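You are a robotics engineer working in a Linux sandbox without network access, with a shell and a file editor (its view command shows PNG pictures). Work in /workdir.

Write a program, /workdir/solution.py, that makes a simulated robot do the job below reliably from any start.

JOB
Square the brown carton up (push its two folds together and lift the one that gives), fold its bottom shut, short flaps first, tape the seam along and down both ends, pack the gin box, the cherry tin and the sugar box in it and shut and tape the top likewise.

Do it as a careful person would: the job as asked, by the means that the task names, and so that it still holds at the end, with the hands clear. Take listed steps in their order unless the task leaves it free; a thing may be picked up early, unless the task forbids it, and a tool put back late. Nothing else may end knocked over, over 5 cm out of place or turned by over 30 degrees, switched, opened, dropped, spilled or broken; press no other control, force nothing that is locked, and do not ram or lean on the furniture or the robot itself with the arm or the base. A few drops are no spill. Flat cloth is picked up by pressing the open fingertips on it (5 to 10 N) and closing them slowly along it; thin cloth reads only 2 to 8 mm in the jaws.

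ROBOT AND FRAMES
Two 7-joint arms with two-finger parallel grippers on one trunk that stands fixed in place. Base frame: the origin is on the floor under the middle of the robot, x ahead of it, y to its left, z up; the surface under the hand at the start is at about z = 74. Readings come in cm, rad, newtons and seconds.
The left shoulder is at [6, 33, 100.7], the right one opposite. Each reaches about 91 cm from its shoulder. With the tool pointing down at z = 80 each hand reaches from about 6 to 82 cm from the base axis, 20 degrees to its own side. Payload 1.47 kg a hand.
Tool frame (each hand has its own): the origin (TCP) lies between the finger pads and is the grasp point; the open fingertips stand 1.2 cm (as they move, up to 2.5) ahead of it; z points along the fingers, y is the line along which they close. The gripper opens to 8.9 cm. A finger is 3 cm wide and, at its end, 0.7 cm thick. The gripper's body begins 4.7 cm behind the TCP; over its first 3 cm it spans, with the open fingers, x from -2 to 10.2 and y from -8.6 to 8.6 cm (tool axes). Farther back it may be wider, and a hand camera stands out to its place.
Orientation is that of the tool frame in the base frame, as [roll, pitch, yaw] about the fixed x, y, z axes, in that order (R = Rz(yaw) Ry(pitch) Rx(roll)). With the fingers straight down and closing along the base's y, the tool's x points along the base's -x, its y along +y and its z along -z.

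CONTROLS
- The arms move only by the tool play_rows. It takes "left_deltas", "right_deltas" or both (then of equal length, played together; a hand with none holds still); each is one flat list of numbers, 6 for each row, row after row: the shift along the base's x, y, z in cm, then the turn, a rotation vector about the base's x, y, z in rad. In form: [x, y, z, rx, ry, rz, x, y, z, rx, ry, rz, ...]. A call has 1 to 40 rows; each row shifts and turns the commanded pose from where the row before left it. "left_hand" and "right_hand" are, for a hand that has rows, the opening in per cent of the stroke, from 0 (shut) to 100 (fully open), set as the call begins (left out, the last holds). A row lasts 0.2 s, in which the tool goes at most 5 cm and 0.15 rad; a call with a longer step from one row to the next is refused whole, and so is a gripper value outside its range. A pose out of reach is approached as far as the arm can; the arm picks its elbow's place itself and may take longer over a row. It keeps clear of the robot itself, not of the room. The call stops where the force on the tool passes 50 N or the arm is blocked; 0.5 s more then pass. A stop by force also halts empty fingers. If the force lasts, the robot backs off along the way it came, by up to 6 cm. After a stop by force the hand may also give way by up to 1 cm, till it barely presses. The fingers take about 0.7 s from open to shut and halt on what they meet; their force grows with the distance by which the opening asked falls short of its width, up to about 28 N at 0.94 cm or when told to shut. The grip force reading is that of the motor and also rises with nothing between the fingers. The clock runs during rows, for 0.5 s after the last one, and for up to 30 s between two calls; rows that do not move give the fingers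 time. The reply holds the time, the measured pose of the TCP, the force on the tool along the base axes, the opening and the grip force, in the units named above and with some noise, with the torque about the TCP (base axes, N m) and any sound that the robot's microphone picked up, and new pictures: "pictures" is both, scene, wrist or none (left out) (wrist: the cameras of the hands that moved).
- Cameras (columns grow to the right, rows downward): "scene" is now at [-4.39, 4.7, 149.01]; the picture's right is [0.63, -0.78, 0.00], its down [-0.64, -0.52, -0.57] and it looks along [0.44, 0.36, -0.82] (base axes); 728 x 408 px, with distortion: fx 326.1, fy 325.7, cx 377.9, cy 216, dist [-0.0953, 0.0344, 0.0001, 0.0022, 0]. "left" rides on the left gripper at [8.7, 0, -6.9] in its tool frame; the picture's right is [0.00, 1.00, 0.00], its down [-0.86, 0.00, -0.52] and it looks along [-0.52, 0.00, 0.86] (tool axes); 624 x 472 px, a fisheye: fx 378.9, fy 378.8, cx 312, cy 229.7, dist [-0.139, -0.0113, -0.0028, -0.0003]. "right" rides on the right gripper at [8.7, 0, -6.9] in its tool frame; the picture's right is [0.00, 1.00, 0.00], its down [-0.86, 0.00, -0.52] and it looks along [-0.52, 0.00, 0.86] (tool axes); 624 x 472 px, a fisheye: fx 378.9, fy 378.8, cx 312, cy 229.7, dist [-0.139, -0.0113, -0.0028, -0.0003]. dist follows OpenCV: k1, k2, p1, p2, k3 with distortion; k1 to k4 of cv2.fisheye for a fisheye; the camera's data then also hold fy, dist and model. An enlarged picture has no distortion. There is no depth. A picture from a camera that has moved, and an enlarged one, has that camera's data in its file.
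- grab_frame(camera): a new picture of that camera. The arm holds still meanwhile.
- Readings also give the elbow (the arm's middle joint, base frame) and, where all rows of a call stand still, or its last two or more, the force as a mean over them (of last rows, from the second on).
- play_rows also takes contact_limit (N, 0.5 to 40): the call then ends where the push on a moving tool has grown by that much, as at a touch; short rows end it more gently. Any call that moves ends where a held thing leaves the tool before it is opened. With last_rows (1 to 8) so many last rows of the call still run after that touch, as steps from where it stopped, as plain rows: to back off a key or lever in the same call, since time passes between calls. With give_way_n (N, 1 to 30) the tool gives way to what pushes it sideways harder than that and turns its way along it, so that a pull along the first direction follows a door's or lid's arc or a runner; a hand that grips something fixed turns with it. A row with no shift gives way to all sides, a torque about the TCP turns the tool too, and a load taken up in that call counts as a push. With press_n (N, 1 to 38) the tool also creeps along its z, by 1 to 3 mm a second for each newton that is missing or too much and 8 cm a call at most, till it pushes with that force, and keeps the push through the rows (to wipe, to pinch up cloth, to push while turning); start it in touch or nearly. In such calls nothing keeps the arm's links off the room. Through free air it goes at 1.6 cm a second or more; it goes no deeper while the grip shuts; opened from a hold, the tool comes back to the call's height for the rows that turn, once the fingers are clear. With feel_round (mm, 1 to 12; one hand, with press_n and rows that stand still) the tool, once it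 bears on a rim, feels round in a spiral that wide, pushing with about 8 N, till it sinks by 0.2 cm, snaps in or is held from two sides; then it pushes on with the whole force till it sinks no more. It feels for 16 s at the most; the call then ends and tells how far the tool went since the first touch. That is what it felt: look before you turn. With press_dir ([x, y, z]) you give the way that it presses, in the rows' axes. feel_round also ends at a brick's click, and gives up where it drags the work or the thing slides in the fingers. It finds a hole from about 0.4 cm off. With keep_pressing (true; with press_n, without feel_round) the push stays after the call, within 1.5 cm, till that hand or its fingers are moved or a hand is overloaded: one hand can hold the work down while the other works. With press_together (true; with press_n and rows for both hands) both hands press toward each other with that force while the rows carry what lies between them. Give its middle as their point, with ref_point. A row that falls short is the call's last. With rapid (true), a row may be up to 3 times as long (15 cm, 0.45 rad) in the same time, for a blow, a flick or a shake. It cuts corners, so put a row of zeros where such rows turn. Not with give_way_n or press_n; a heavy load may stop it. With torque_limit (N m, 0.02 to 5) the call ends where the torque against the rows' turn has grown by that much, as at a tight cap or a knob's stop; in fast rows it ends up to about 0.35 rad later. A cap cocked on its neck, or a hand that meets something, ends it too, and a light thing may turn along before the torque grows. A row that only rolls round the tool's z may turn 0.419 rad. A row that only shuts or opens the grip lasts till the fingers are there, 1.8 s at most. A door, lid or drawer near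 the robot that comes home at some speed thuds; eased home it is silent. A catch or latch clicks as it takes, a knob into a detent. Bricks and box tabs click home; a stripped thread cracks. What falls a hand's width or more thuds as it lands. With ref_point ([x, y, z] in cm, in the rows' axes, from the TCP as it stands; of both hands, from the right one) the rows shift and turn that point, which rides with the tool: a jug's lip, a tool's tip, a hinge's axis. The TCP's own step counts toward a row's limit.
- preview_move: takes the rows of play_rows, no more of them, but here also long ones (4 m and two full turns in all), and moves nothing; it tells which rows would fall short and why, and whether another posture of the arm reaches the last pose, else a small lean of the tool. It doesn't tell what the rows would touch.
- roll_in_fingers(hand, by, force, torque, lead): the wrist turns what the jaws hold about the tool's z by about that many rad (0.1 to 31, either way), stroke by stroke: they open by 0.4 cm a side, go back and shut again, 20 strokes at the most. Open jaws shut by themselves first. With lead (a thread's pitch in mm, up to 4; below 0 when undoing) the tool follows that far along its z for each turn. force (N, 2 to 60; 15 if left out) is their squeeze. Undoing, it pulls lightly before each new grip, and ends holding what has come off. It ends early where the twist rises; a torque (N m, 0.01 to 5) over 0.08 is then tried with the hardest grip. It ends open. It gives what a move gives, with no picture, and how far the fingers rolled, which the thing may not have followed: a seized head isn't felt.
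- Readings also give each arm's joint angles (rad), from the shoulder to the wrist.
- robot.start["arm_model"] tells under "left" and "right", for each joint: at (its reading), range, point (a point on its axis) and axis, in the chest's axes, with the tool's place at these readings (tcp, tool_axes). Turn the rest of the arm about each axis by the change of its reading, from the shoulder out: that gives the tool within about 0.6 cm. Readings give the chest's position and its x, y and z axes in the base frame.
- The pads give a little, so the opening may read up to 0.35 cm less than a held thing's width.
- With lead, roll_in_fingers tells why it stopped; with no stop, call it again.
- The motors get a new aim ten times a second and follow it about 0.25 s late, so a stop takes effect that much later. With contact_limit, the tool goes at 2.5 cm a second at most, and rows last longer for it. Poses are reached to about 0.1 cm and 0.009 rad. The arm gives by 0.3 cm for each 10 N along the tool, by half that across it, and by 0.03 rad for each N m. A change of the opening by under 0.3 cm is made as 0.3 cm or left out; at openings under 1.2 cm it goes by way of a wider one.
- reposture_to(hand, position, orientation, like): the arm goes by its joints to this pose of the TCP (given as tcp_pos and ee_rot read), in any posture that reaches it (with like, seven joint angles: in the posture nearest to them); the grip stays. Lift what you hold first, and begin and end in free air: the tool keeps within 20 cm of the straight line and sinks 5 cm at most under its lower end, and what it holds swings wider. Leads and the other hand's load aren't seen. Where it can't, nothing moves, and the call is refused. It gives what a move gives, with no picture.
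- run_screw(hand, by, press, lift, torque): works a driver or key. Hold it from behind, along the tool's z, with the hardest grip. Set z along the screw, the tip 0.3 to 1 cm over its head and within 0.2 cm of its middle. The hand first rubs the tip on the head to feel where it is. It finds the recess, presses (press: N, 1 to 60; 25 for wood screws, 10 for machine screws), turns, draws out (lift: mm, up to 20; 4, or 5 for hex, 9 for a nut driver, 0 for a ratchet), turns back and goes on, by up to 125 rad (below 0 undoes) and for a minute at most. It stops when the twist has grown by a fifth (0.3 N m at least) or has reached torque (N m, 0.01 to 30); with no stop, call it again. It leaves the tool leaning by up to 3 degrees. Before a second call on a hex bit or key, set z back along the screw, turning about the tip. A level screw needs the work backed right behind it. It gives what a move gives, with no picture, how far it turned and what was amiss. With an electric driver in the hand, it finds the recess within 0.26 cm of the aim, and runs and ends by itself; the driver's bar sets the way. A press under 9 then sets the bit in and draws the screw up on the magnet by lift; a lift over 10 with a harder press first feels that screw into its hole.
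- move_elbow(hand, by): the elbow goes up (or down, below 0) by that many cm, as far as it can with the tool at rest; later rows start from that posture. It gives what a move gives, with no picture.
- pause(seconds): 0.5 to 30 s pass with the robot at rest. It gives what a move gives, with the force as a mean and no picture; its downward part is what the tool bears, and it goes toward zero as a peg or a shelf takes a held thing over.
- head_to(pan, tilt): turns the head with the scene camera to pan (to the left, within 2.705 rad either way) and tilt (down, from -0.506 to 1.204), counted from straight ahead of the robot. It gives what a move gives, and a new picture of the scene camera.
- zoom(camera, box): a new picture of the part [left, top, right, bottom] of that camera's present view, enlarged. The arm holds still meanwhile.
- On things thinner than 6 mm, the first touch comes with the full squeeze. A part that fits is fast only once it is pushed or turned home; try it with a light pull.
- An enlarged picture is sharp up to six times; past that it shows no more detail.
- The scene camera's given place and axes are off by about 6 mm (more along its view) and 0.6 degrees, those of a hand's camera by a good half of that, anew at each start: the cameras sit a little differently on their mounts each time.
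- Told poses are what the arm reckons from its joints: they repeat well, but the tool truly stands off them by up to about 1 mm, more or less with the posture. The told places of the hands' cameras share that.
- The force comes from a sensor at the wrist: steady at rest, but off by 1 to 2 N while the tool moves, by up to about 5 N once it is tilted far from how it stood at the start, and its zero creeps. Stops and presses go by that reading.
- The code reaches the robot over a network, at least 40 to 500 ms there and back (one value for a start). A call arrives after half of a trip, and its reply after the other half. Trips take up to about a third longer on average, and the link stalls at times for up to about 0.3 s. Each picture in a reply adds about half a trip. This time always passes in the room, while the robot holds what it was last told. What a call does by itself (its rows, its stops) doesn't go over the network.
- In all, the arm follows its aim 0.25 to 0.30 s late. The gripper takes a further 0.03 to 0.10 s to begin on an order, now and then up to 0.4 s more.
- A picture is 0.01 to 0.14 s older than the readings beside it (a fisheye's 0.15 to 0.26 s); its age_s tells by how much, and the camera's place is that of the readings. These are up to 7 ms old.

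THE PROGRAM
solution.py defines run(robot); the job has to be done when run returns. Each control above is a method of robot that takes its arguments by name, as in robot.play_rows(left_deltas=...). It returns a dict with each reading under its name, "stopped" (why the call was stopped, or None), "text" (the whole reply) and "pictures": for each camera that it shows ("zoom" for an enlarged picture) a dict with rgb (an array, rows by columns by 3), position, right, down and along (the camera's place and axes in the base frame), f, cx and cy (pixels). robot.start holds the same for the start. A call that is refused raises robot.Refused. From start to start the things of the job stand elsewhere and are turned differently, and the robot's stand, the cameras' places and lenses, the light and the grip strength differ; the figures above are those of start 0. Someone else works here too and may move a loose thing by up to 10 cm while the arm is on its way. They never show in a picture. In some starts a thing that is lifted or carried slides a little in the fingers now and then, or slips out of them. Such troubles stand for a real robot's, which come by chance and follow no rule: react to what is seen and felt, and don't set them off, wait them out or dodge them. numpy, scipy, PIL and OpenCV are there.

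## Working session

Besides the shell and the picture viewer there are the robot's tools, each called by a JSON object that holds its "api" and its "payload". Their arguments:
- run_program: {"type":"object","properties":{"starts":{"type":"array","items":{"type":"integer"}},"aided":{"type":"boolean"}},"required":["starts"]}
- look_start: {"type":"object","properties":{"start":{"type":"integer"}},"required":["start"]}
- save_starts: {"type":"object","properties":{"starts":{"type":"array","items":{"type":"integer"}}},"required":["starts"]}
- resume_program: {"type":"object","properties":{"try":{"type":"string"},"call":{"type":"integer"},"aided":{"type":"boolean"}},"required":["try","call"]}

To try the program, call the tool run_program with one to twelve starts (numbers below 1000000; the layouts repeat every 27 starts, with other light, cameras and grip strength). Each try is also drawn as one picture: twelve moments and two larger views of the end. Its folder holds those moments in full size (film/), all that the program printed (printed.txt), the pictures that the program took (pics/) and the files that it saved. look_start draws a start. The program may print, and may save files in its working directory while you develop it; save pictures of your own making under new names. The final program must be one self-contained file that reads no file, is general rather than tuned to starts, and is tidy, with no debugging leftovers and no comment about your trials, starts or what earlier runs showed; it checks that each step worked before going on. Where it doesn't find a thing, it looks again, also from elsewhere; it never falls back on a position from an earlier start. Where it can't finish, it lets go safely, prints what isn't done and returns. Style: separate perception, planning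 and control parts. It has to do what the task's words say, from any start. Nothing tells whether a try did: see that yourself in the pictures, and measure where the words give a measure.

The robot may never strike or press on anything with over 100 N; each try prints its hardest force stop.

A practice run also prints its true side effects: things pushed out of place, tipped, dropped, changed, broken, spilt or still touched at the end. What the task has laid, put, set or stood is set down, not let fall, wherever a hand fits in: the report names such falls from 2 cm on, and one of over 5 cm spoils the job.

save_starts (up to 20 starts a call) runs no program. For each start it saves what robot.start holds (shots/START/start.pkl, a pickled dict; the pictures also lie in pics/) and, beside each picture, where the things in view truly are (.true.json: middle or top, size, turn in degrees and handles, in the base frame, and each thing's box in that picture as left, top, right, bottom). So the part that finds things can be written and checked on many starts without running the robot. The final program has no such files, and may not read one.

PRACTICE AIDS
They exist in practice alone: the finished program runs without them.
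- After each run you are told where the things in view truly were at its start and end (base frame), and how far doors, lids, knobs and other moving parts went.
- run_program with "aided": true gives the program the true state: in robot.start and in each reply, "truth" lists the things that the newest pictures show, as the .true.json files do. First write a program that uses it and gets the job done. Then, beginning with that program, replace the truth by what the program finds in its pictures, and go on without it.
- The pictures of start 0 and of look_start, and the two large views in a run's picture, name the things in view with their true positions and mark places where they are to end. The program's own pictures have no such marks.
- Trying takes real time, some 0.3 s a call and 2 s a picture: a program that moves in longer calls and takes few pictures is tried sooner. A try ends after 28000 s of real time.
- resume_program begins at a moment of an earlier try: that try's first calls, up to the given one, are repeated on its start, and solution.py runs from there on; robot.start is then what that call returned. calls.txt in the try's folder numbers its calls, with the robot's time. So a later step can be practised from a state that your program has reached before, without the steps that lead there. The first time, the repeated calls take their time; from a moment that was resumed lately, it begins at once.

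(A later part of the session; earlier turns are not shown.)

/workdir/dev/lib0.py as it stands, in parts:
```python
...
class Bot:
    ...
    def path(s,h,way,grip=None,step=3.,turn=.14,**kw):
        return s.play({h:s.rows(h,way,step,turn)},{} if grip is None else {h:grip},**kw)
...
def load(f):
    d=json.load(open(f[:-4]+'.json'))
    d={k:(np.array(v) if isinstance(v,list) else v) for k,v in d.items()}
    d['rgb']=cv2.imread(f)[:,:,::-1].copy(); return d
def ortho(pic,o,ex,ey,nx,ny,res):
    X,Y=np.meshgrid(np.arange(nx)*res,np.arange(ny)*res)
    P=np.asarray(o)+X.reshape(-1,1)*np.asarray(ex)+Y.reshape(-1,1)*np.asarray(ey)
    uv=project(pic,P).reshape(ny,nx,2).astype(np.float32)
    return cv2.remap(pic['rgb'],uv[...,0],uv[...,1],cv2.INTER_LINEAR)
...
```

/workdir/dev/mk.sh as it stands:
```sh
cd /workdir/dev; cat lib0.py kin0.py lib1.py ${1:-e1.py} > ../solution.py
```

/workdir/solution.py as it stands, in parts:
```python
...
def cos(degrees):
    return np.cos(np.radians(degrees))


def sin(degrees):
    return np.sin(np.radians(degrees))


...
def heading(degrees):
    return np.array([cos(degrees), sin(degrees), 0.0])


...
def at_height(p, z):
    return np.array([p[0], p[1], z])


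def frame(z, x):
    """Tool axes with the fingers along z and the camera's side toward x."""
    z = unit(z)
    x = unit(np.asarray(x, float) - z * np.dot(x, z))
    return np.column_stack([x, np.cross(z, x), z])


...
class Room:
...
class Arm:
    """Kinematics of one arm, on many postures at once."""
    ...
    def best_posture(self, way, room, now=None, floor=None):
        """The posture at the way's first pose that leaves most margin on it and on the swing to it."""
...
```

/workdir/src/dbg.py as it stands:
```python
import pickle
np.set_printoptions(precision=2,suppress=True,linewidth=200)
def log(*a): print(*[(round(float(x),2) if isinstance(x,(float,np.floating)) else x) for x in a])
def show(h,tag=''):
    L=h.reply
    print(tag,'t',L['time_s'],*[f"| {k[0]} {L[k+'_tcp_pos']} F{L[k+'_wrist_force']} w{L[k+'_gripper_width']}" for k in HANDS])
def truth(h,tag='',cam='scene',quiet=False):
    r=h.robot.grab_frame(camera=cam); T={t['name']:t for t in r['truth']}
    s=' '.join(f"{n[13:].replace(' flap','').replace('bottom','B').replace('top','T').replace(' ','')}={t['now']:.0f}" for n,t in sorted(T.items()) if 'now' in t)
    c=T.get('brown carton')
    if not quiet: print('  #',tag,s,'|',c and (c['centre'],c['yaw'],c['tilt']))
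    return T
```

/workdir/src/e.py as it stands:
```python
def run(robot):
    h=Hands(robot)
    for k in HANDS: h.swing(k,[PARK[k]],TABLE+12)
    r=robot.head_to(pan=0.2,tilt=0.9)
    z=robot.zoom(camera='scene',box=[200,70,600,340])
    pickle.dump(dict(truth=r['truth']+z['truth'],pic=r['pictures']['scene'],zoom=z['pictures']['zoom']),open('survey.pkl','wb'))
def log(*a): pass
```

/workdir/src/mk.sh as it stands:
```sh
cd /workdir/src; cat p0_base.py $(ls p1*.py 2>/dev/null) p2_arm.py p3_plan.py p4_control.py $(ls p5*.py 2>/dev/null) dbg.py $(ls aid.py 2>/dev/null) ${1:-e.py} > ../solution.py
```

{"api": "run_program", "payload": {"starts": [13,14,15,16,17,19,20,21,23,24,25,26], "aided": true}}

```text
start 13: the program ran to its end; ended at 9 s after 4 calls; force stops 0; side effects: none; picture: runs/031_start13/film.png
truly, at the start (base frame, cm): gin box middle [75.7, 42.1, 75.7], turned -159.0 degrees; brown carton inside top [55.7, 17.0, 82.3], turned -102.0 degrees; cherry tin middle [52.0, 44.4, 76.0], turned -129.0 degrees; sugar box middle [43.1, 39.6, 75.7], turned 110.0 degrees; brown carton back bottom flap middle [48.0, 2.3, 75.1], turned to 0.0 degrees (shut 90.0, open 0.0); brown carton back wall middle [56.9, 0.5, 75.1], turned to 178.0 degrees (shut 90.0, open 0.0); brown carton back top flap middle [65.9, -1.3, 75.1], turned to 0.0 degrees (shut 90.0, open 0.0); brown carton front bottom flap middle [51.2, 18.0, 74.2], turned to 0.0 degrees (shut 90.0, open 0.0); brown carton left bottom flap middle [52.3, 21.8, 74.8], turned to 0.0 degrees (shut 90.0, open 0.0); brown carton left wall middle [60.9, 20.1, 74.8], turned to 2.0 degrees (shut 90.0, open 0.0); red tape gun middle [61.7, -21.8, 76.9], turned -2.0 degrees; brown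 carton front top flap middle [69.1, 14.3, 74.2], turned to 0.0 degrees (shut 90.0, open 0.0); brown carton left top flap middle [69.5, 18.3, 74.8], turned to 0.0 degrees (shut 90.0, open 0.0)
truly, at the end (base frame, cm): gin box middle [75.7, 42.1, 75.7], turned -159.0 degrees; brown carton inside top [55.7, 17.0, 82.3], turned -102.0 degrees; cherry tin middle [52.0, 44.4, 76.0], turned -129.0 degrees; sugar box middle [43.1, 39.6, 75.7], turned 110.0 degrees
truly, parts that move: brown carton back bottom flap turns from 90 (shut) to 0 (open) degrees: 0 at the start, 0 to 0 on the way, 0 at the end; brown carton back wall turns from 90 (shut) to 0 (open) degrees: 178 at the start, 178 to 178 on the way, 178 at the end; brown carton back top flap turns from 90 (shut) to 0 (open) degrees: 0 at the start, 0 to 0 on the way, 0 at the end; brown carton front bottom flap turns from 90 (shut) to 0 (open) degrees: 0 at the start, 0 to 0 on the way, 0 at the end; brown carton left bottom flap turns from 90 (shut) to 0 (open) degrees: 0 at the start, 0 to 0 on the way, 0 at the end; brown carton left wall turns from 90 (shut) to 0 (open) degrees: 2 at the start, 2 to 2 on the way, 2 at the end; brown carton front top flap turns from 90 (shut) to 0 (open) degrees: 0 at the start, 0 to 0 on the way, 0 at the end; brown carton left top flap turns from 90 (shut) to 0 (open) degrees: 0 at the start, 0 to 0 on the way, 0 at the end

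start 14: the program ran to its end; ended at 10 s after 4 calls; force stops 0; side effects: none; picture: runs/031_start14/film.png
truly, at the start (base frame, cm): brown carton middle [61.2, 14.7, 74.2], turned -62.0 degrees; gin box middle [74.7, 40.0, 75.7], turned -42.0 degrees; brown carton inside top [57.3, 12.6, 82.3], turned -62.0 degrees; cherry tin middle [62.3, 44.8, 76.0], turned 44.0 degrees; sugar box middle [54.1, 35.9, 75.7], turned -90.0 degrees; brown carton back bottom flap middle [60.5, -3.7, 75.1], turned to 0.0 degrees (shut 90.0, open 0.0); brown carton front bottom flap middle [53.1, 10.5, 74.2], turned to 0.0 degrees (shut 90.0, open 0.0); brown carton left bottom flap middle [51.6, 14.2, 74.8], turned to 0.0 degrees (shut 90.0, open 0.0); brown carton back wall middle [68.6, 0.5, 75.1], turned to 178.0 degrees (shut 90.0, open 0.0); brown carton left wall middle [59.4, 18.3, 74.8], turned to 2.0 degrees (shut 90.0, open 0.0); red tape gun middle [69.9, -20.8, 76.9], turned 13.0 degrees; brown carton left top flap middle [67.1, 22.3, 74.8], turned to 0.0 degrees (shut 90.0, open 0.0); brown carton back top flap middle [76.7, 4.7, 75.1], turned to 0.0 degrees (shut 90.0, open 0.0); brown carton front top flap middle [69.3, 18.9, 74.2], turned to 0.0 degrees (shut 90.0, open 0.0)
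truly, at the end (base frame, cm): brown carton middle [61.2, 14.7, 74.2], turned -62.0 degrees; gin box middle [74.7, 40.0, 75.7], turned -42.0 degrees; brown carton inside top [57.3, 12.6, 82.3], turned -62.0 degrees; cherry tin middle [62.3, 44.8, 76.0], turned 44.0 degrees; sugar box middle [54.1, 35.9, 75.7], turned -90.0 degrees
truly, parts that move: brown carton back bottom flap turns from 90 (shut) to 0 (open) degrees: 0 at the start, 0 to 0 on the way, 0 at the end; brown carton front bottom flap turns from 90 (shut) to 0 (open) degrees: 0 at the start, 0 to 0 on the way, 0 at the end; brown carton left bottom flap turns from 90 (shut) to 0 (open) degrees: 0 at the start, 0 to 0 on the way, 0 at the end; brown carton back wall turns from 90 (shut) to 0 (open) degrees: 178 at the start, 178 to 178 on the way, 178 at the end; brown carton left wall turns from 90 (shut) to 0 (open) degrees: 2 at the start, 2 to 2 on the way, 2 at the end; brown carton left top flap turns from 90 (shut) to 0 (open) degrees: 0 at the start, 0 to 0 on the way, 0 at the end; brown carton back top flap turns from 90 (shut) to 0 (open) degrees: 0 at the start, 0 to 0 on the way, 0 at the end; brown carton front top flap turns from 90 (shut) to 0 (open) degrees: 0 at the start, 0 to 0 on the way, 0 at the end

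start 15: the program ran to its end; ended at 10 s after 4 calls; force stops 0; side effects: none; picture: runs/031_start15/film.png
truly, at the start (base frame, cm): gin box middle [72.2, 42.8, 75.7], turned 170.0 degrees; brown carton inside top [62.0, 18.3, 82.3], turned -109.0 degrees; cherry tin middle [59.4, 36.4, 76.0], turned 153.0 degrees; sugar box middle [58.4, 45.0, 75.7], turned -3.0 degrees; brown carton back bottom flap middle [52.3, 4.7, 75.1], turned to 0.0 degrees (shut 90.0, open 0.0); brown carton right bottom flap middle [51.4, 0.8, 74.5], turned to -0.0 degrees (shut 90.0, open 0.0); brown carton back wall middle [61.0, 1.7, 75.1], turned to 178.0 degrees (shut 90.0, open 0.0); brown carton back top flap middle [69.6, -1.3, 75.1], turned to 0.0 degrees (shut 90.0, open 0.0); brown carton front bottom flap middle [57.6, 19.8, 74.2], turned to 0.0 degrees (shut 90.0, open 0.0); brown carton left bottom flap middle [59.3, 23.5, 74.8], turned to 0.0 degrees (shut 90.0, open 0.0); brown carton left wall middle [67.6, 20.6, 74.8], turned to 2.0 degrees (shut 90.0, open 0.0); brown carton front top flap middle [74.9, 13.8, 74.2], turned to 0.0 degrees (shut 90.0, open 0.0)
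truly, at the end (base frame, cm): gin box middle [72.2, 42.8, 75.7], turned 170.0 degrees; brown carton inside top [62.0, 18.3, 82.3], turned -109.0 degrees; cherry tin middle [59.4, 36.4, 76.0], turned 153.0 degrees; sugar box middle [58.4, 45.0, 75.7], turned -3.0 degrees
truly, parts that move: brown carton back bottom flap turns from 90 (shut) to 0 (open) degrees: 0 at the start, 0 to 0 on the way, 0 at the end; brown carton right bottom flap turns from 90 (shut) to 0 (open) degrees: -0 at the start, -0 to -0 on the way, -0 at the end; brown carton back wall turns from 90 (shut) to 0 (open) degrees: 178 at the start, 178 to 178 on the way, 178 at the end; brown carton back top flap turns from 90 (shut) to 0 (open) degrees: 0 at the start, 0 to 0 on the way, 0 at the end; brown carton front bottom flap turns from 90 (shut) to 0 (open) degrees: 0 at the start, 0 to 0 on the way, 0 at the end; brown carton left bottom flap turns from 90 (shut) to 0 (open) degrees: 0 at the start, 0 to 0 on the way, 0 at the end; brown carton left wall turns from 90 (shut) to 0 (open) degrees: 2 at the start, 2 to 2 on the way, 2 at the end; brown carton front top flap turns from 90 (shut) to 0 (open) degrees: 0 at the start, 0 to 0 on the way, 0 at the end

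start 16: the program ran to its end; ended at 10 s after 4 calls; force stops 0; side effects: none; picture: runs/031_start16/film.png
truly, at the start (base frame, cm): brown carton middle [57.7, 17.8, 74.2], turned -80.0 degrees; gin box middle [67.7, 40.8, 75.7], turned 86.0 degrees; brown carton inside top [53.3, 17.1, 82.3], turned -80.0 degrees; cherry tin middle [58.0, 39.6, 76.0], turned -83.0 degrees; sugar box middle [45.3, 42.4, 75.7], turned 160.0 degrees; brown carton back bottom flap middle [51.4, 0.5, 75.1], turned to 0.0 degrees (shut 90.0, open 0.0); brown carton back wall middle [60.4, 2.1, 75.1], turned to 178.0 degrees (shut 90.0, open 0.0); brown carton front bottom flap middle [48.7, 16.3, 74.2], turned to 0.0 degrees (shut 90.0, open 0.0); brown carton left bottom flap middle [48.4, 20.3, 74.8], turned to 0.0 degrees (shut 90.0, open 0.0); brown carton back top flap middle [69.4, 3.6, 75.1], turned to 0.0 degrees (shut 90.0, open 0.0); red tape gun middle [61.6, -19.0, 76.9], turned -10.0 degrees; brown carton left wall middle [57.0, 21.8, 74.8], turned to 2.0 degrees (shut 90.0, open 0.0); brown carton front top flap middle [66.7, 19.4, 74.2], turned to 0.0 degrees (shut 90.0, open 0.0); brown carton left top flap middle [65.6, 23.3, 74.8], turned to 0.0 degrees (shut 90.0, open 0.0)
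truly, at the end (base frame, cm): brown carton middle [57.7, 17.8, 74.2], turned -80.0 degrees; gin box middle [67.7, 40.8, 75.7], turned 86.0 degrees; brown carton inside top [53.3, 17.1, 82.3], turned -80.0 degrees; cherry tin middle [58.0, 39.6, 76.0], turned -83.0 degrees; sugar box middle [45.3, 42.4, 75.7], turned 160.0 degrees
truly, parts that move: brown carton back bottom flap turns from 90 (shut) to 0 (open) degrees: 0 at the start, 0 to 0 on the way, 0 at the end; brown carton back wall turns from 90 (shut) to 0 (open) degrees: 178 at the start, 178 to 178 on the way, 178 at the end; brown carton front bottom flap turns from 90 (shut) to 0 (open) degrees: 0 at the start, 0 to 0 on the way, 0 at the end; brown carton left bottom flap turns from 90 (shut) to 0 (open) degrees: 0 at the start, 0 to 0 on the way, 0 at the end; brown carton back top flap turns from 90 (shut) to 0 (open) degrees: 0 at the start, 0 to 0 on the way, 0 at the end; brown carton left wall turns from 90 (shut) to 0 (open) degrees: 2 at the start, 2 to 2 on the way, 2 at the end; brown carton front top flap turns from 90 (shut) to 0 (open) degrees: 0 at the start, 0 to 0 on the way, 0 at the end; brown carton left top flap turns from 90 (shut) to 0 (open) degrees: 0 at the start, 0 to 0 on the way, 0 at the end

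start 17: the program ran to its end; ended at 8 s after 4 calls; force stops 0; side effects: none; picture: runs/031_start17/film.png
truly, at the start (base frame, cm): brown carton middle [50.8, 13.4, 74.2], turned -75.0 degrees; gin box middle [72.8, 44.0, 75.7], turned -76.0 degrees; brown carton inside top [46.5, 12.3, 82.3], turned -75.0 degrees; cherry tin middle [44.6, 40.4, 76.0], turned 12.0 degrees; sugar box middle [44.5, 32.6, 75.7], turned -3.0 degrees; brown carton back bottom flap middle [46.1, -4.4, 75.1], turned to 0.0 degrees (shut 90.0, open 0.0); brown carton front bottom flap middle [41.9, 11.0, 74.2], turned to 0.0 degrees (shut 90.0, open 0.0); brown carton back wall middle [54.9, -2.0, 75.1], turned to 178.0 degrees (shut 90.0, open 0.0); brown carton left bottom flap middle [41.3, 15.0, 74.8], turned to 0.0 degrees (shut 90.0, open 0.0); brown carton left wall middle [49.7, 17.3, 74.8], turned to 2.0 degrees (shut 90.0, open 0.0); brown carton back top flap middle [63.8, 0.4, 75.1], turned to 0.0 degrees (shut 90.0, open 0.0); brown carton front top flap middle [59.6, 15.8, 74.2], turned to 0.0 degrees (shut 90.0, open 0.0); brown carton left top flap middle [58.2, 19.6, 74.8], turned to 0.0 degrees (shut 90.0, open 0.0); red tape gun middle [58.6, -20.3, 76.9], turned 3.0 degrees
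truly, at the end (base frame, cm): brown carton middle [50.8, 13.4, 74.2], turned -75.0 degrees; gin box middle [72.8, 44.0, 75.7], turned -76.0 degrees; brown carton inside top [46.5, 12.3, 82.3], turned -75.0 degrees; cherry tin middle [44.6, 40.4, 76.0], turned 12.0 degrees; sugar box middle [44.5, 32.6, 75.7], turned -3.0 degrees
truly, parts that move: brown carton back bottom flap turns from 90 (shut) to 0 (open) degrees: 0 at the start, 0 to 0 on the way, 0 at the end; brown carton front bottom flap turns from 90 (shut) to 0 (open) degrees: 0 at the start, 0 to 0 on the way, 0 at the end; brown carton back wall turns from 90 (shut) to 0 (open) degrees: 178 at the start, 178 to 178 on the way, 178 at the end; brown carton left bottom flap turns from 90 (shut) to 0 (open) degrees: 0 at the start, 0 to 0 on the way, 0 at the end; brown carton left wall turns from 90 (shut) to 0 (open) degrees: 2 at the start, 2 to 2 on the way, 2 at the end; brown carton back top flap turns from 90 (shut) to 0 (open) degrees: 0 at the start, 0 to 0 on the way, 0 at the end; brown carton front top flap turns from 90 (shut) to 0 (open) degrees: 0 at the start, 0 to 0 on the way, 0 at the end; brown carton left top flap turns from 90 (shut) to 0 (open) degrees: 0 at the start, 0 to 0 on the way, 0 at the end

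start 19: the program ran to its end; ended at 9 s after 4 calls; force stops 0; side effects: none; picture: runs/031_start19/film.png
truly, at the start (base frame, cm): gin box middle [75.1, 27.7, 75.7], turned -3.0 degrees; brown carton inside top [60.2, 11.0, 82.3], turned -90.0 degrees; cherry tin middle [63.5, 34.1, 76.0], turned 168.0 degrees; sugar box middle [50.2, 28.2, 75.7], turned 70.0 degrees; brown carton back bottom flap middle [55.7, -5.0, 75.1], turned to 0.0 degrees (shut 90.0, open 0.0); brown carton front bottom flap middle [55.6, 11.0, 74.2], turned to 0.0 degrees (shut 90.0, open 0.0); brown carton back wall middle [64.8, -4.9, 75.1], turned to 178.0 degrees (shut 90.0, open 0.0); brown carton left bottom flap middle [55.9, 15.0, 74.8], turned to 0.0 degrees (shut 90.0, open 0.0); brown carton left wall middle [64.7, 15.1, 74.8], turned to 2.0 degrees (shut 90.0, open 0.0); brown carton back top flap middle [73.9, -4.9, 75.1], turned to 0.0 degrees (shut 90.0, open 0.0); red tape gun middle [65.2, -22.7, 76.9], turned -12.0 degrees; brown carton front top flap middle [73.8, 11.1, 74.2], turned to 0.0 degrees (shut 90.0, open 0.0); brown carton left top flap middle [73.4, 15.1, 74.8], turned to 0.0 degrees (shut 90.0, open 0.0)
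truly, at the end (base frame, cm): gin box middle [75.1, 27.7, 75.7], turned -3.0 degrees; brown carton inside top [60.2, 11.0, 82.3], turned -90.0 degrees; cherry tin middle [63.5, 34.1, 76.0], turned 168.0 degrees; sugar box middle [50.2, 28.2, 75.7], turned 70.0 degrees
truly, parts that move: brown carton back bottom flap turns from 90 (shut) to 0 (open) degrees: 0 at the start, 0 to 0 on the way, 0 at the end; brown carton front bottom flap turns from 90 (shut) to 0 (open) degrees: 0 at the start, 0 to 0 on the way, 0 at the end; brown carton back wall turns from 90 (shut) to 0 (open) degrees: 178 at the start, 178 to 178 on the way, 178 at the end; brown carton left bottom flap turns from 90 (shut) to 0 (open) degrees: 0 at the start, 0 to 0 on the way, 0 at the end; brown carton left wall turns from 90 (shut) to 0 (open) degrees: 2 at the start, 2 to 2 on the way, 2 at the end; brown carton back top flap turns from 90 (shut) to 0 (open) degrees: 0 at the start, 0 to 0 on the way, 0 at the end; brown carton front top flap turns from 90 (shut) to 0 (open) degrees: 0 at the start, 0 to 0 on the way, 0 at the end; brown carton left top flap turns from 90 (shut) to 0 (open) degrees: 0 at the start, 0 to 0 on the way, 0 at the end

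start 20: the program ran to its end; ended at 10 s after 4 calls; force stops 0; side effects: none; picture: runs/031_start20/film.png
truly, at the start (base frame, cm): brown carton middle [56.8, 16.0, 74.2], turned -90.0 degrees; gin box middle [68.8, 40.5, 75.7], turned -85.0 degrees; brown carton inside top [52.3, 16.0, 82.3], turned -90.0 degrees; cherry tin middle [59.5, 36.7, 76.0], turned -126.0 degrees; sugar box middle [41.7, 36.4, 75.7], turned 83.0 degrees; brown carton back wall middle [56.8, 0.0, 75.1], turned to 178.0 degrees (shut 90.0, open 0.0); brown carton back bottom flap middle [47.7, 0.0, 75.1], turned to 0.0 degrees (shut 90.0, open 0.0); brown carton back top flap middle [65.9, 0.0, 75.1], turned to 0.0 degrees (shut 90.0, open 0.0); red tape gun middle [61.7, -21.8, 76.9], turned -2.0 degrees; brown carton front bottom flap middle [47.7, 16.0, 74.2], turned to 0.0 degrees (shut 90.0, open 0.0); brown carton left wall middle [56.8, 20.0, 74.8], turned to 2.0 degrees (shut 90.0, open 0.0); brown carton left bottom flap middle [48.1, 20.0, 74.8], turned to 0.0 degrees (shut 90.0, open 0.0); brown carton front top flap middle [65.9, 16.0, 74.2], turned to 0.0 degrees (shut 90.0, open 0.0); brown carton left top flap middle [65.5, 20.0, 74.8], turned to 0.0 degrees (shut 90.0, open 0.0)
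truly, at the end (base frame, cm): brown carton middle [56.8, 16.0, 74.2], turned -90.0 degrees; gin box middle [68.8, 40.5, 75.7], turned -85.0 degrees; brown carton inside top [52.3, 16.0, 82.3], turned -90.0 degrees; cherry tin middle [59.5, 36.7, 76.0], turned -126.0 degrees; sugar box middle [41.7, 36.4, 75.7], turned 83.0 degrees
truly, parts that move: brown carton back wall turns from 90 (shut) to 0 (open) degrees: 178 at the start, 178 to 178 on the way, 178 at the end; brown carton back bottom flap turns from 90 (shut) to 0 (open) degrees: 0 at the start, 0 to 0 on the way, 0 at the end; brown carton back top flap turns from 90 (shut) to 0 (open) degrees: 0 at the start, 0 to 0 on the way, 0 at the end; brown carton front bottom flap turns from 90 (shut) to 0 (open) degrees: 0 at the start, 0 to 0 on the way, 0 at the end; brown carton left wall turns from 90 (shut) to 0 (open) degrees: 2 at the start, 2 to 2 on the way, 2 at the end; brown carton left bottom flap turns from 90 (shut) to 0 (open) degrees: 0 at the start, 0 to 0 on the way, 0 at the end; brown carton front top flap turns from 90 (shut) to 0 (open) degrees: 0 at the start, 0 to 0 on the way, 0 at the end; brown carton left top flap turns from 90 (shut) to 0 (open) degrees: 0 at the start, 0 to 0 on the way, 0 at the end

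start 21: the program ran to its end; ended at 9 s after 4 calls; force stops 0; side effects: none; picture: runs/031_start21/film.png
truly, at the start (base frame, cm): brown carton middle [40.7, 19.7, 74.2], turned -98.0 degrees; gin box middle [62.6, 33.8, 75.7], turned -96.0 degrees; brown carton inside top [36.3, 20.3, 82.3], turned -98.0 degrees; cherry tin middle [50.6, 44.9, 76.0], turned -48.0 degrees; sugar box middle [39.5, 46.9, 75.7], turned -95.0 degrees; brown carton back top flap middle [47.6, 2.7, 75.1], turned to 0.0 degrees (shut 90.0, open 0.0); brown carton back wall middle [38.6, 3.9, 75.1], turned to 178.0 degrees (shut 90.0, open 0.0); red tape gun middle [52.9, -17.4, 76.9], turned 14.0 degrees; brown carton back bottom flap middle [29.5, 5.1, 75.1], turned to 0.0 degrees (shut 90.0, open 0.0); brown carton left wall middle [41.2, 23.7, 74.8], turned to 2.0 degrees (shut 90.0, open 0.0); brown carton front top flap middle [49.8, 18.5, 74.2], turned to 0.0 degrees (shut 90.0, open 0.0); brown carton left bottom flap middle [32.6, 24.9, 74.8], turned to 0.0 degrees (shut 90.0, open 0.0); brown carton left top flap middle [49.9, 22.5, 74.8], turned to 0.0 degrees (shut 90.0, open 0.0); brown carton front bottom flap middle [31.7, 20.9, 74.2], turned to 0.0 degrees (shut 90.0, open 0.0); leaflet middle [79.8, 17.4, 87.3], turned -87.0 degrees
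truly, at the end (base frame, cm): brown carton middle [40.7, 19.7, 74.2], turned -98.0 degrees; gin box middle [62.6, 33.8, 75.7], turned -96.0 degrees; brown carton inside top [36.3, 20.3, 82.3], turned -98.0 degrees; cherry tin middle [50.6, 44.9, 76.0], turned -48.0 degrees; sugar box middle [39.5, 46.9, 75.7], turned -95.0 degrees; brown carton left bottom flap middle [32.6, 24.9, 74.8], turned to 0.0 degrees (shut 90.0, open 0.0); brown carton front bottom flap middle [31.7, 20.9, 74.2], turned to 0.0 degrees (shut 90.0, open 0.0)
truly, parts that move: brown carton back top flap turns from 90 (shut) to 0 (open) degrees: 0 at the start, 0 to 0 on the way, 0 at the end; brown carton back wall turns from 90 (shut) to 0 (open) degrees: 178 at the start, 178 to 178 on the way, 178 at the end; brown carton back bottom flap turns from 90 (shut) to 0 (open) degrees: 0 at the start, 0 to 0 on the way, 0 at the end; brown carton left wall turns from 90 (shut) to 0 (open) degrees: 2 at the start, 2 to 2 on the way, 2 at the end; brown carton front top flap turns from 90 (shut) to 0 (open) degrees: 0 at the start, 0 to 0 on the way, 0 at the end; brown carton left bottom flap turns from 90 (shut) to 0 (open) degrees: 0 at the start, 0 to 0 on the way, 0 at the end; brown carton left top flap turns from 90 (shut) to 0 (open) degrees: 0 at the start, 0 to 0 on the way, 0 at the end; brown carton front bottom flap turns from 90 (shut) to 0 (open) degrees: 0 at the start, 0 to 0 on the way, 0 at the end

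start 23: the program ran to its end; ended at 9 s after 4 calls; force stops 0; side effects: none; picture: runs/031_start23/film.png
truly, at the start (base frame, cm): brown carton middle [52.1, 14.8, 74.2], turned -72.0 degrees; gin box middle [68.7, 44.6, 75.7], turned 0.0 degrees; brown carton inside top [47.9, 13.5, 82.3], turned -72.0 degrees; cherry tin middle [61.0, 33.6, 76.0], turned -21.0 degrees; sugar box middle [46.9, 39.0, 75.7], turned -117.0 degrees; brown carton back bottom flap middle [48.2, -3.2, 75.1], turned to 0.0 degrees (shut 90.0, open 0.0); brown carton back wall middle [56.9, -0.4, 75.1], turned to 178.0 degrees (shut 90.0, open 0.0); brown carton front bottom flap middle [43.4, 12.1, 74.2], turned to 0.0 degrees (shut 90.0, open 0.0); brown carton left bottom flap middle [42.6, 16.0, 74.8], turned to 0.0 degrees (shut 90.0, open 0.0); brown carton left wall middle [50.9, 18.6, 74.8], turned to 2.0 degrees (shut 90.0, open 0.0); brown carton back top flap middle [65.6, 2.3, 75.1], turned to 0.0 degrees (shut 90.0, open 0.0); brown carton front top flap middle [60.8, 17.6, 74.2], turned to 0.0 degrees (shut 90.0, open 0.0); brown carton left top flap middle [59.2, 21.3, 74.8], turned to 0.0 degrees (shut 90.0, open 0.0); red tape gun middle [65.0, -20.9, 76.9], turned -6.0 degrees
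truly, at the end (base frame, cm): brown carton middle [52.1, 14.8, 74.2], turned -72.0 degrees; gin box middle [68.7, 44.6, 75.7], turned 0.0 degrees; brown carton inside top [47.9, 13.5, 82.3], turned -72.0 degrees; cherry tin middle [61.0, 33.6, 76.0], turned -21.0 degrees; sugar box middle [46.9, 39.0, 75.7], turned -117.0 degrees
truly, parts that move: brown carton back bottom flap turns from 90 (shut) to 0 (open) degrees: 0 at the start, 0 to 0 on the way, 0 at the end; brown carton back wall turns from 90 (shut) to 0 (open) degrees: 178 at the start, 178 to 178 on the way, 178 at the end; brown carton front bottom flap turns from 90 (shut) to 0 (open) degrees: 0 at the start, 0 to 0 on the way, 0 at the end; brown carton left bottom flap turns from 90 (shut) to 0 (open) degrees: 0 at the start, 0 to 0 on the way, 0 at the end; brown carton left wall turns from 90 (shut) to 0 (open) degrees: 2 at the start, 2 to 2 on the way, 2 at the end; brown carton back top flap turns from 90 (shut) to 0 (open) degrees: 0 at the start, 0 to 0 on the way, 0 at the end; brown carton front top flap turns from 90 (shut) to 0 (open) degrees: 0 at the start, 0 to 0 on the way, 0 at the end; brown carton left top flap turns from 90 (shut) to 0 (open) degrees: 0 at the start, 0 to 0 on the way, 0 at the end

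start 24: the program ran to its end; ended at 9 s after 4 calls; force stops 0; side effects: none; picture: runs/031_start24/film.png
truly, at the start (base frame, cm): gin box middle [71.2, 32.2, 75.7], turned 87.0 degrees; brown carton inside top [44.8, 17.3, 82.3], turned -94.0 degrees; cherry tin middle [53.3, 45.3, 76.0], turned -71.0 degrees; sugar box middle [42.8, 37.3, 75.7], turned 25.0 degrees; brown carton back wall middle [48.1, 1.0, 75.1], turned to 178.0 degrees (shut 90.0, open 0.0); brown carton back bottom flap middle [39.0, 1.7, 75.1], turned to 0.0 degrees (shut 90.0, open 0.0); brown carton back top flap middle [57.2, 0.3, 75.1], turned to 0.0 degrees (shut 90.0, open 0.0); brown carton front bottom flap middle [40.1, 17.6, 74.2], turned to 0.0 degrees (shut 90.0, open 0.0); brown carton left wall middle [49.5, 21.0, 74.8], turned to 2.0 degrees (shut 90.0, open 0.0); brown carton front top flap middle [58.3, 16.3, 74.2], turned to 0.0 degrees (shut 90.0, open 0.0); brown carton left bottom flap middle [40.8, 21.6, 74.8], turned to 0.0 degrees (shut 90.0, open 0.0); brown carton left top flap middle [58.2, 20.3, 74.8], turned to 0.0 degrees (shut 90.0, open 0.0); red tape gun middle [58.4, -21.5, 76.9], turned -11.0 degrees
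truly, at the end (base frame, cm): gin box middle [71.2, 32.2, 75.7], turned 87.0 degrees; brown carton inside top [44.8, 17.3, 82.3], turned -94.0 degrees; cherry tin middle [53.3, 45.3, 76.0], turned -71.0 degrees; sugar box middle [42.8, 37.3, 75.7], turned 25.0 degrees
truly, parts that move: brown carton back wall turns from 90 (shut) to 0 (open) degrees: 178 at the start, 178 to 178 on the way, 178 at the end; brown carton back bottom flap turns from 90 (shut) to 0 (open) degrees: 0 at the start, 0 to 0 on the way, 0 at the end; brown carton back top flap turns from 90 (shut) to 0 (open) degrees: 0 at the start, 0 to 0 on the way, 0 at the end; brown carton front bottom flap turns from 90 (shut) to 0 (open) degrees: 0 at the start, 0 to 0 on the way, 0 at the end; brown carton left wall turns from 90 (shut) to 0 (open) degrees: 2 at the start, 2 to 2 on the way, 2 at the end; brown carton front top flap turns from 90 (shut) to 0 (open) degrees: 0 at the start, 0 to 0 on the way, 0 at the end; brown carton left bottom flap turns from 90 (shut) to 0 (open) degrees: 0 at the start, 0 to 0 on the way, 0 at the end; brown carton left top flap turns from 90 (shut) to 0 (open) degrees: 0 at the start, 0 to 0 on the way, 0 at the end

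start 25: the program ran to its end; ended at 10 s after 4 calls; force stops 0; side effects: none; picture: runs/031_start25/film.png
truly, at the start (base frame, cm): brown carton middle [60.5, 14.4, 74.2], turned -91.0 degrees; gin box middle [84.0, 43.7, 75.7], turned 23.0 degrees; brown carton inside top [56.1, 14.5, 82.3], turned -91.0 degrees; cherry tin middle [71.9, 36.9, 76.0], turned -160.0 degrees; sugar box middle [61.1, 35.5, 75.7], turned -170.0 degrees; brown carton back bottom flap middle [51.1, -1.4, 75.1], turned to 0.0 degrees (shut 90.0, open 0.0); brown carton back wall middle [60.3, -1.6, 75.1], turned to 178.0 degrees (shut 90.0, open 0.0); brown carton front bottom flap middle [51.4, 14.5, 74.2], turned to 0.0 degrees (shut 90.0, open 0.0); brown carton back top flap middle [69.4, -1.8, 75.1], turned to 0.0 degrees (shut 90.0, open 0.0); brown carton left bottom flap middle [51.9, 18.5, 74.8], turned to 0.0 degrees (shut 90.0, open 0.0); brown carton left wall middle [60.6, 18.4, 74.8], turned to 2.0 degrees (shut 90.0, open 0.0); brown carton front top flap middle [69.7, 14.2, 74.2], turned to 0.0 degrees (shut 90.0, open 0.0); brown carton left top flap middle [69.4, 18.2, 74.8], turned to 0.0 degrees (shut 90.0, open 0.0); red tape gun middle [73.2, -24.2, 76.9], turned -4.0 degrees
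truly, at the end (base frame, cm): brown carton middle [60.5, 14.4, 74.2], turned -91.0 degrees; gin box middle [84.0, 43.7, 75.7], turned 23.0 degrees; brown carton inside top [56.1, 14.5, 82.3], turned -91.0 degrees; cherry tin middle [71.9, 36.9, 76.0], turned -160.0 degrees; sugar box middle [61.1, 35.5, 75.7], turned -170.0 degrees
truly, parts that move: brown carton back bottom flap turns from 90 (shut) to 0 (open) degrees: 0 at the start, 0 to 0 on the way, 0 at the end; brown carton back wall turns from 90 (shut) to 0 (open) degrees: 178 at the start, 178 to 178 on the way, 178 at the end; brown carton front bottom flap turns from 90 (shut) to 0 (open) degrees: 0 at the start, 0 to 0 on the way, 0 at the end; brown carton back top flap turns from 90 (shut) to 0 (open) degrees: 0 at the start, 0 to 0 on the way, 0 at the end; brown carton left bottom flap turns from 90 (shut) to 0 (open) degrees: 0 at the start, 0 to 0 on the way, 0 at the end; brown carton left wall turns from 90 (shut) to 0 (open) degrees: 2 at the start, 2 to 2 on the way, 2 at the end; brown carton front top flap turns from 90 (shut) to 0 (open) degrees: 0 at the start, 0 to 0 on the way, 0 at the end; brown carton left top flap turns from 90 (shut) to 0 (open) degrees: 0 at the start, 0 to 0 on the way, 0 at the end

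start 26: the program ran to its end; ended at 10 s after 4 calls; force stops 0; side effects: none; picture: runs/031_start26/film.png
truly, at the start (base frame, cm): gin box middle [71.9, 44.2, 75.7], turned 48.0 degrees; brown carton inside top [50.5, 20.4, 82.3], turned -101.0 degrees; cherry tin middle [60.6, 45.9, 76.0], turned 19.0 degrees; sugar box middle [43.3, 44.1, 75.7], turned -117.0 degrees; brown carton back bottom flap middle [42.9, 5.6, 75.1], turned to 0.0 degrees (shut 90.0, open 0.0); brown carton back wall middle [51.8, 3.9, 75.1], turned to 178.0 degrees (shut 90.0, open 0.0); brown carton front bottom flap middle [45.9, 21.3, 74.2], turned to 0.0 degrees (shut 90.0, open 0.0); brown carton back top flap middle [60.8, 2.1, 75.1], turned to 0.0 degrees (shut 90.0, open 0.0); brown carton left bottom flap middle [47.1, 25.2, 74.8], turned to 0.0 degrees (shut 90.0, open 0.0); brown carton left wall middle [55.7, 23.5, 74.8], turned to 2.0 degrees (shut 90.0, open 0.0); brown carton front top flap middle [63.9, 17.8, 74.2], turned to 0.0 degrees (shut 90.0, open 0.0); brown carton left top flap middle [64.2, 21.8, 74.8], turned to 0.0 degrees (shut 90.0, open 0.0); red tape gun middle [56.7, -21.8, 76.9], turned -2.0 degrees
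truly, at the end (base frame, cm): gin box middle [71.9, 44.2, 75.7], turned 48.0 degrees; brown carton inside top [50.5, 20.4, 82.3], turned -101.0 degrees; cherry tin middle [60.6, 45.9, 76.0], turned 19.0 degrees; sugar box middle [43.3, 44.1, 75.7], turned -117.0 degrees
truly, parts that move: brown carton back bottom flap turns from 90 (shut) to 0 (open) degrees: 0 at the start, 0 to 0 on the way, 0 at the end; brown carton back wall turns from 90 (shut) to 0 (open) degrees: 178 at the start, 178 to 178 on the way, 178 at the end; brown carton front bottom flap turns from 90 (shut) to 0 (open) degrees: 0 at the start, 0 to 0 on the way, 0 at the end; brown carton back top flap turns from 90 (shut) to 0 (open) degrees: 0 at the start, 0 to 0 on the way, 0 at the end; brown carton left bottom flap turns from 90 (shut) to 0 (open) degrees: 0 at the start, 0 to 0 on the way, 0 at the end; brown carton left wall turns from 90 (shut) to 0 (open) degrees: 2 at the start, 2 to 2 on the way, 2 at the end; brown carton front top flap turns from 90 (shut) to 0 (open) degrees: 0 at the start, 0 to 0 on the way, 0 at the end; brown carton left top flap turns from 90 (shut) to 0 (open) degrees: 0 at the start, 0 to 0 on the way, 0 at the end
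```

```bash
cd /workdir
cat > /tmp/sv.py <<'E'
import pickle,glob,numpy as np,cv2,sys
sys.path.insert(0,'/workdir/dev')
from lib0 import *
L={}
ims=[]
for s in range(27):
    d=pickle.load(open(glob.glob(f'/workdir/runs/0[23][901]_start{s}/survey.pkl')[-1],'rb'))
    T={t['name']:t for t in d['truth']}
    for t in pickle.load(open(f'/workdir/shots/{s}/start.pkl','rb')).get('truth',[]): T.setdefault(t['name'],t)
    pic=d['pic']; pic={k:(np.array(v) if isinstance(v,list) else v) for k,v in pic.items()}
    im=ortho(pic,[105,70,74],[0,-1,0],[-1,0,0],275,225,.4)
    cv2.putText(im,str(s),(3,14),0,.5,(0,255,0),1)
    ims.append(im); L[s]=T
    print(s,[n for n in('brown carton','red tape gun','leaflet','bar caddy') if n not in T],end='; ')
pickle.dump(L,open('/workdir/dev/layouts.pkl','wb'))
ims+= [ims[0]*0]
cv2.imwrite('/workdir/pics/a.png',np.vstack([np.hstack(ims[i:i+7]) for i in range(0,28,7)])[:,:,::-1])
print(L[12].get('leaflet'),L[18].get('bar caddy'))
E
python3 /tmp/sv.py
```

```text
0 ['red tape gun', 'leaflet', 'bar caddy']; 1 ['brown carton', 'red tape gun', 'leaflet', 'bar caddy']; 2 ['red tape gun', 'leaflet', 'bar caddy']; 3 ['red tape gun', 'leaflet', 'bar caddy']; 4 ['red tape gun', 'leaflet', 'bar caddy']; 5 ['red tape gun', 'leaflet', 'bar caddy']; 6 ['red tape gun', 'leaflet', 'bar caddy']; 7 ['brown carton', 'red tape gun', 'leaflet', 'bar caddy']; 8 ['red tape gun', 'leaflet', 'bar caddy']; 9 ['brown carton', 'red tape gun', 'leaflet', 'bar caddy']; 10 ['brown carton', 'red tape gun', 'leaflet', 'bar caddy']; 11 ['brown carton', 'red tape gun', 'leaflet', 'bar caddy']; 12 ['red tape gun', 'leaflet', 'bar caddy']; 13 ['brown carton', 'red tape gun', 'leaflet', 'bar caddy']; 14 ['red tape gun', 'leaflet', 'bar caddy']; 15 ['brown carton', 'red tape gun',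 'leaflet', 'bar caddy']; 16 ['red tape gun', 'leaflet', 'bar caddy']; 17 ['red tape gun', 'leaflet', 'bar caddy']; 18 ['red tape gun', 'leaflet']; 19 ['brown carton', 'red tape gun', 'leaflet', 'bar caddy']; 20 ['red tape gun', 'leaflet', 'bar caddy']; 21 ['red tape gun', 'leaflet', 'bar caddy']; 22 ['brown carton', 'red tape gun', 'leaflet', 'bar caddy']; 23 ['red tape gun', 'leaflet', 'bar caddy']; 24 ['brown carton', 'red tape gun', 'leaflet', 'bar caddy']; 25 ['red tape gun', 'leaflet', 'bar caddy']; 26 ['brown carton', 'red tape gun', 'leaflet', 'bar caddy']; None {'name': 'bar caddy', 'centre': [47.4, -36.5, 76.9], 'size': [25.6, 46.2, 5.8], 'yaw': -90.0, 'tilt': 0, 'foot_top_z': [74.0, 79.8]}
```

View /workdir/pics/a.png

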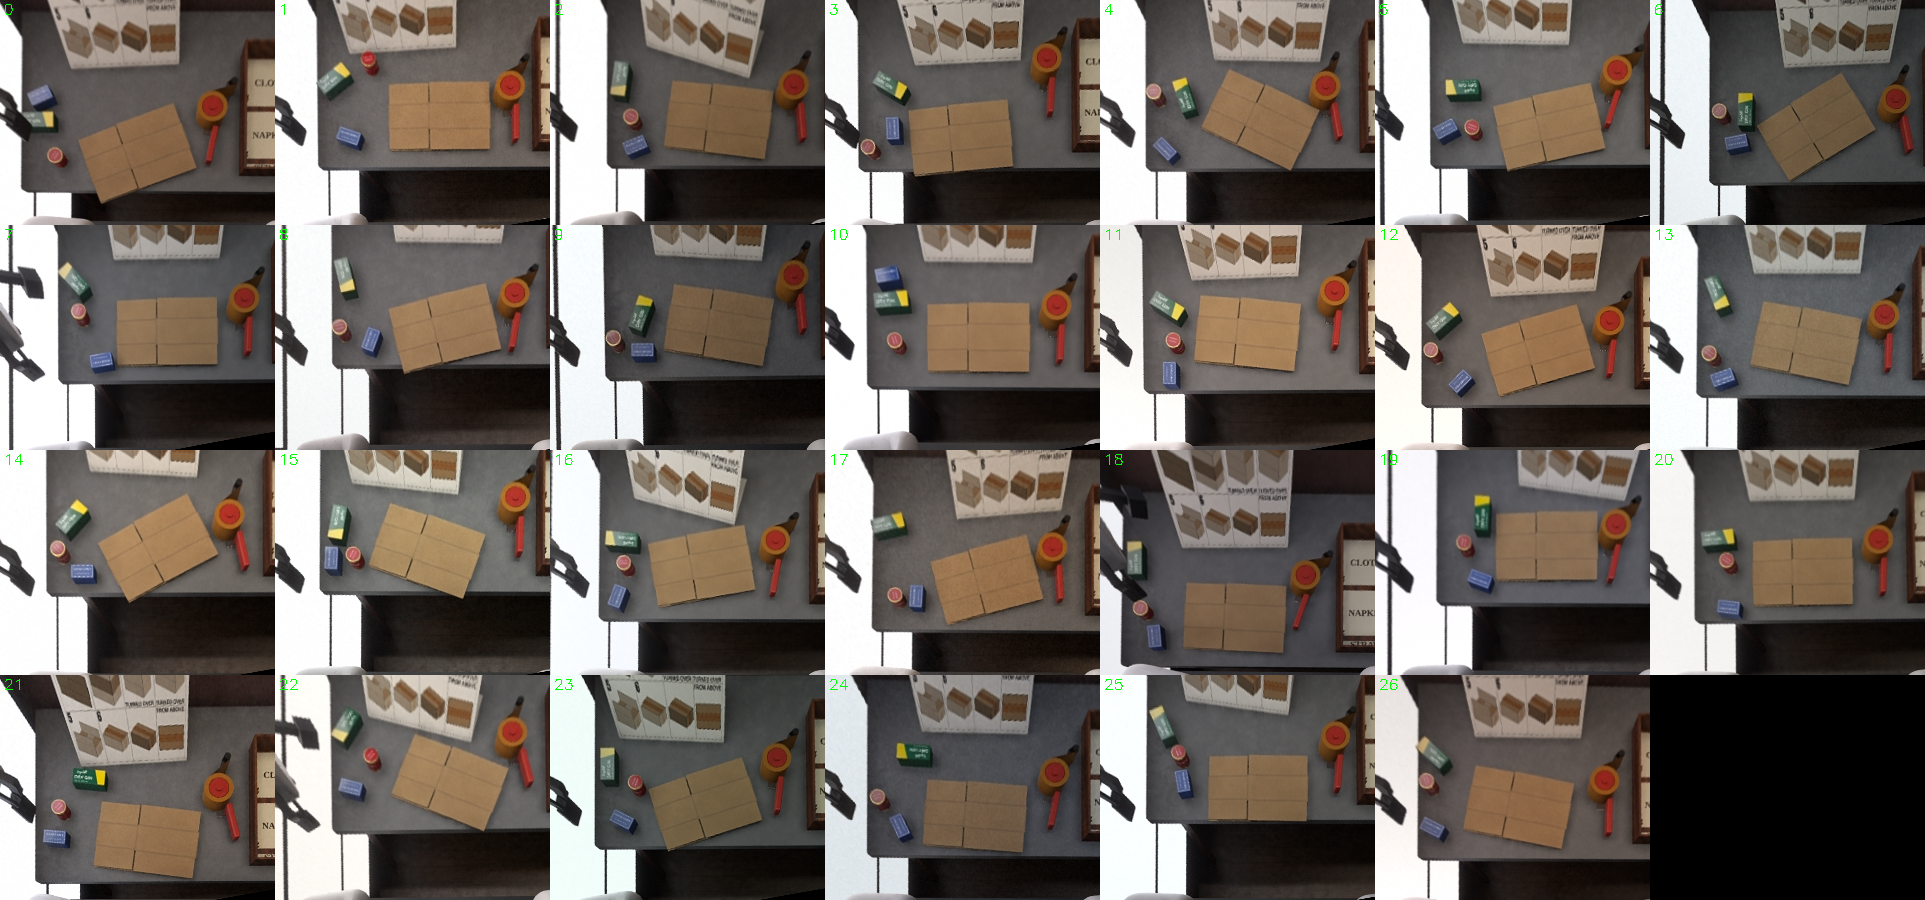

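```bash
cd /workdir; cat > /tmp/study.py <<'E'
import pickle,time,sys
sys.path.insert(0,'/workdir')
from solution import *
st=pickle.load(open('/workdir/shots/20/start.pkl','rb')); A=Arm(st,'right')
ROLLER=np.array([23.6,-3.3,0.3]); RG=frame([1,0,-1],[1,0,1]); PG=np.array([4.4,0,-.2])
def gf(t,l):
    w=np.cross(Z,t); u=-Z*cos(l)-t*sin(l); return np.column_stack([u,np.cross(w,u),w])
def hp(r,t,l):
    F=gf(t,l); return r+F@(PG-ROLLER),F@RG
def way(C,psi,top=92.4):
    n=heading(psi); t=-n; C=at_height(C,top)
    return [hp(C+n*16+Z*4,t,10),hp(C+n*15-Z*5,t,8),hp(C+n*13.6+Z*1,t,10),hp(C+n*8+Z*1.2,t,14),hp(C-n*10+Z*1.2,t,25),hp(C-n*12+Z*1.2,t,50),hp(C-n*13.6-Z*5.5,t,50),hp(C-n*13.6-Z*5.5,t,33),hp(C-n*17-Z*3,t,35)]
room=Room(30,60,120)
for top in(92.4,85):
  for yc in(-4,4,12):
    print('top',top,'yc',yc,'psi',list(range(-45,61,15)))
    for xc in(38,42,46,50,54,58,62):
        print(xc,*[f"{max(A.best_posture(way([xc,yc,0],p,top),room)[0],-99):6.0f}" for p in range(-45,61,15)])
E
python3 /tmp/study.py
```

```text
top 92.4 yc -4 psi [-45, -30, -15, 0, 15, 30, 45, 60]
38     -3    -10     -2     -0    -26      0      7     10
42      0     -6      2    -21    -25      1      8    -99
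46      1     -2      4      0    -23      3    -99    -99
50     -9      0      5      2    -22    -99    -99    -99
54     -7      0      7      6    -99    -99    -99    -99
58     -9      1      8    -99    -99    -99    -99    -99
62     -7     -1      3    -99    -99    -99    -99    -99
top 92.4 yc 4 psi [-45, -30, -15, 0, 15, 30, 45, 60]
38     -1     -5     -7     -0    -22    -23      4    -99
42      0     -9     -4      3    -21    -22    -99    -99
46      0     -7     -1      4      1    -99    -99    -99
50      1     -6      3      5    -99    -99    -99    -99
54    -12     -6      4      7    -99    -99    -99    -99
58    -10     -5      4    -99    -99    -99    -99    -99
62    -10     -5    -99    -99    -99    -99    -99    -99
top 92.4 yc 12 psi [-45, -30, -15, 0, 15, 30, 45, 60]
38     -1     -4     -8     -3      3      1    -99    -99
42     -2     -3     -6      0      4    -99    -99    -99
46     -5    -11     -4      4    -99    -99    -99    -99
50      0    -10     -2      7    -99    -99    -99    -99
54      0     -9     -1    -99    -99    -99    -99    -99
58    -12     -9    -99    -99    -99    -99    -99    -99
62    -11     -8    -99    -99    -99    -99    -99    -99
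top 85 yc -4 psi [-45, -30, -15, 0, 15, 30, 45, 60]
38     -2    -10     -2    -30    -31    -25      3     12
42      0     -6      2    -31    -31    -26      6     11
46      2     -2      4      0    -33    -21      8    -99
50      0     -1      5      3    -35      2    -99    -99
54     -8     -2      6      5    -22    -99    -99    -99
58    -10     -3      8      7    -99    -99    -99    -99
62     -9     -3      9    -99    -99    -99    -99    -99
top 85 yc 4 psi [-45, -30, -15, 0, 15, 30, 45, 60]
38      0     -4     -7     -0    -29    -31      0      9
42     -0    -10     -4      3      0    -32      3    -99
46      0     -7     -1      3      2    -24    -99    -99
50      0     -7      1      4      4    -99    -99    -99
54      0     -6      1      5    -99    -99    -99    -99
58     -9     -8      6      3    -99    -99    -99    -99
62    -12     -8     10    -99    -99    -99    -99    -99
top 85 yc 12 psi [-45, -30, -15, 0, 15, 30, 45, 60]
38     -0     -5     -8     -3      3      1      0    -99
42     -5     -4     -7      0      3      3    -99    -99
46     -8    -12     -4      3      5    -99    -99    -99
50      3    -10     -4      3    -99    -99    -99    -99
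54      3    -10     -5      6    -99    -99    -99    -99
58      1    -10     -2    -99    -99    -99    -99    -99
62      0    -10    -99    -99    -99    -99    -99    -99
```

```bash
cd /workdir; cat > /tmp/col.py <<'E'
import pickle,glob,numpy as np,cv2,sys
ims=[]
for s in(3,6,15,23):
    d=pickle.load(open(glob.glob(f'/workdir/runs/03[01]_start{s}/survey.pkl')[-1],'rb'))
    z=d['zoom']; print({k:v for k,v in z.items() if k!='rgb'},z['rgb'].shape) if s==3 else None
    ims.append(z['rgb'])
cv2.imwrite('/workdir/pics/a.png',np.vstack([np.hstack(ims[:2]),np.hstack(ims[2:])])[:,:,::-1])
E
python3 /tmp/col.py
```

```text
{'position': array([ -2.45,   1.58, 149.53]), 'right': array([ 0.2   , -0.9798,  0.    ]), 'down': array([-0.7683, -0.1568, -0.6206]), 'along': array([ 0.608 ,  0.1241, -0.7842]), 'f': 440.6, 'cx': 330.7, 'cy': 221.3, 'age_s': 0.095} (409, 728, 3)
```

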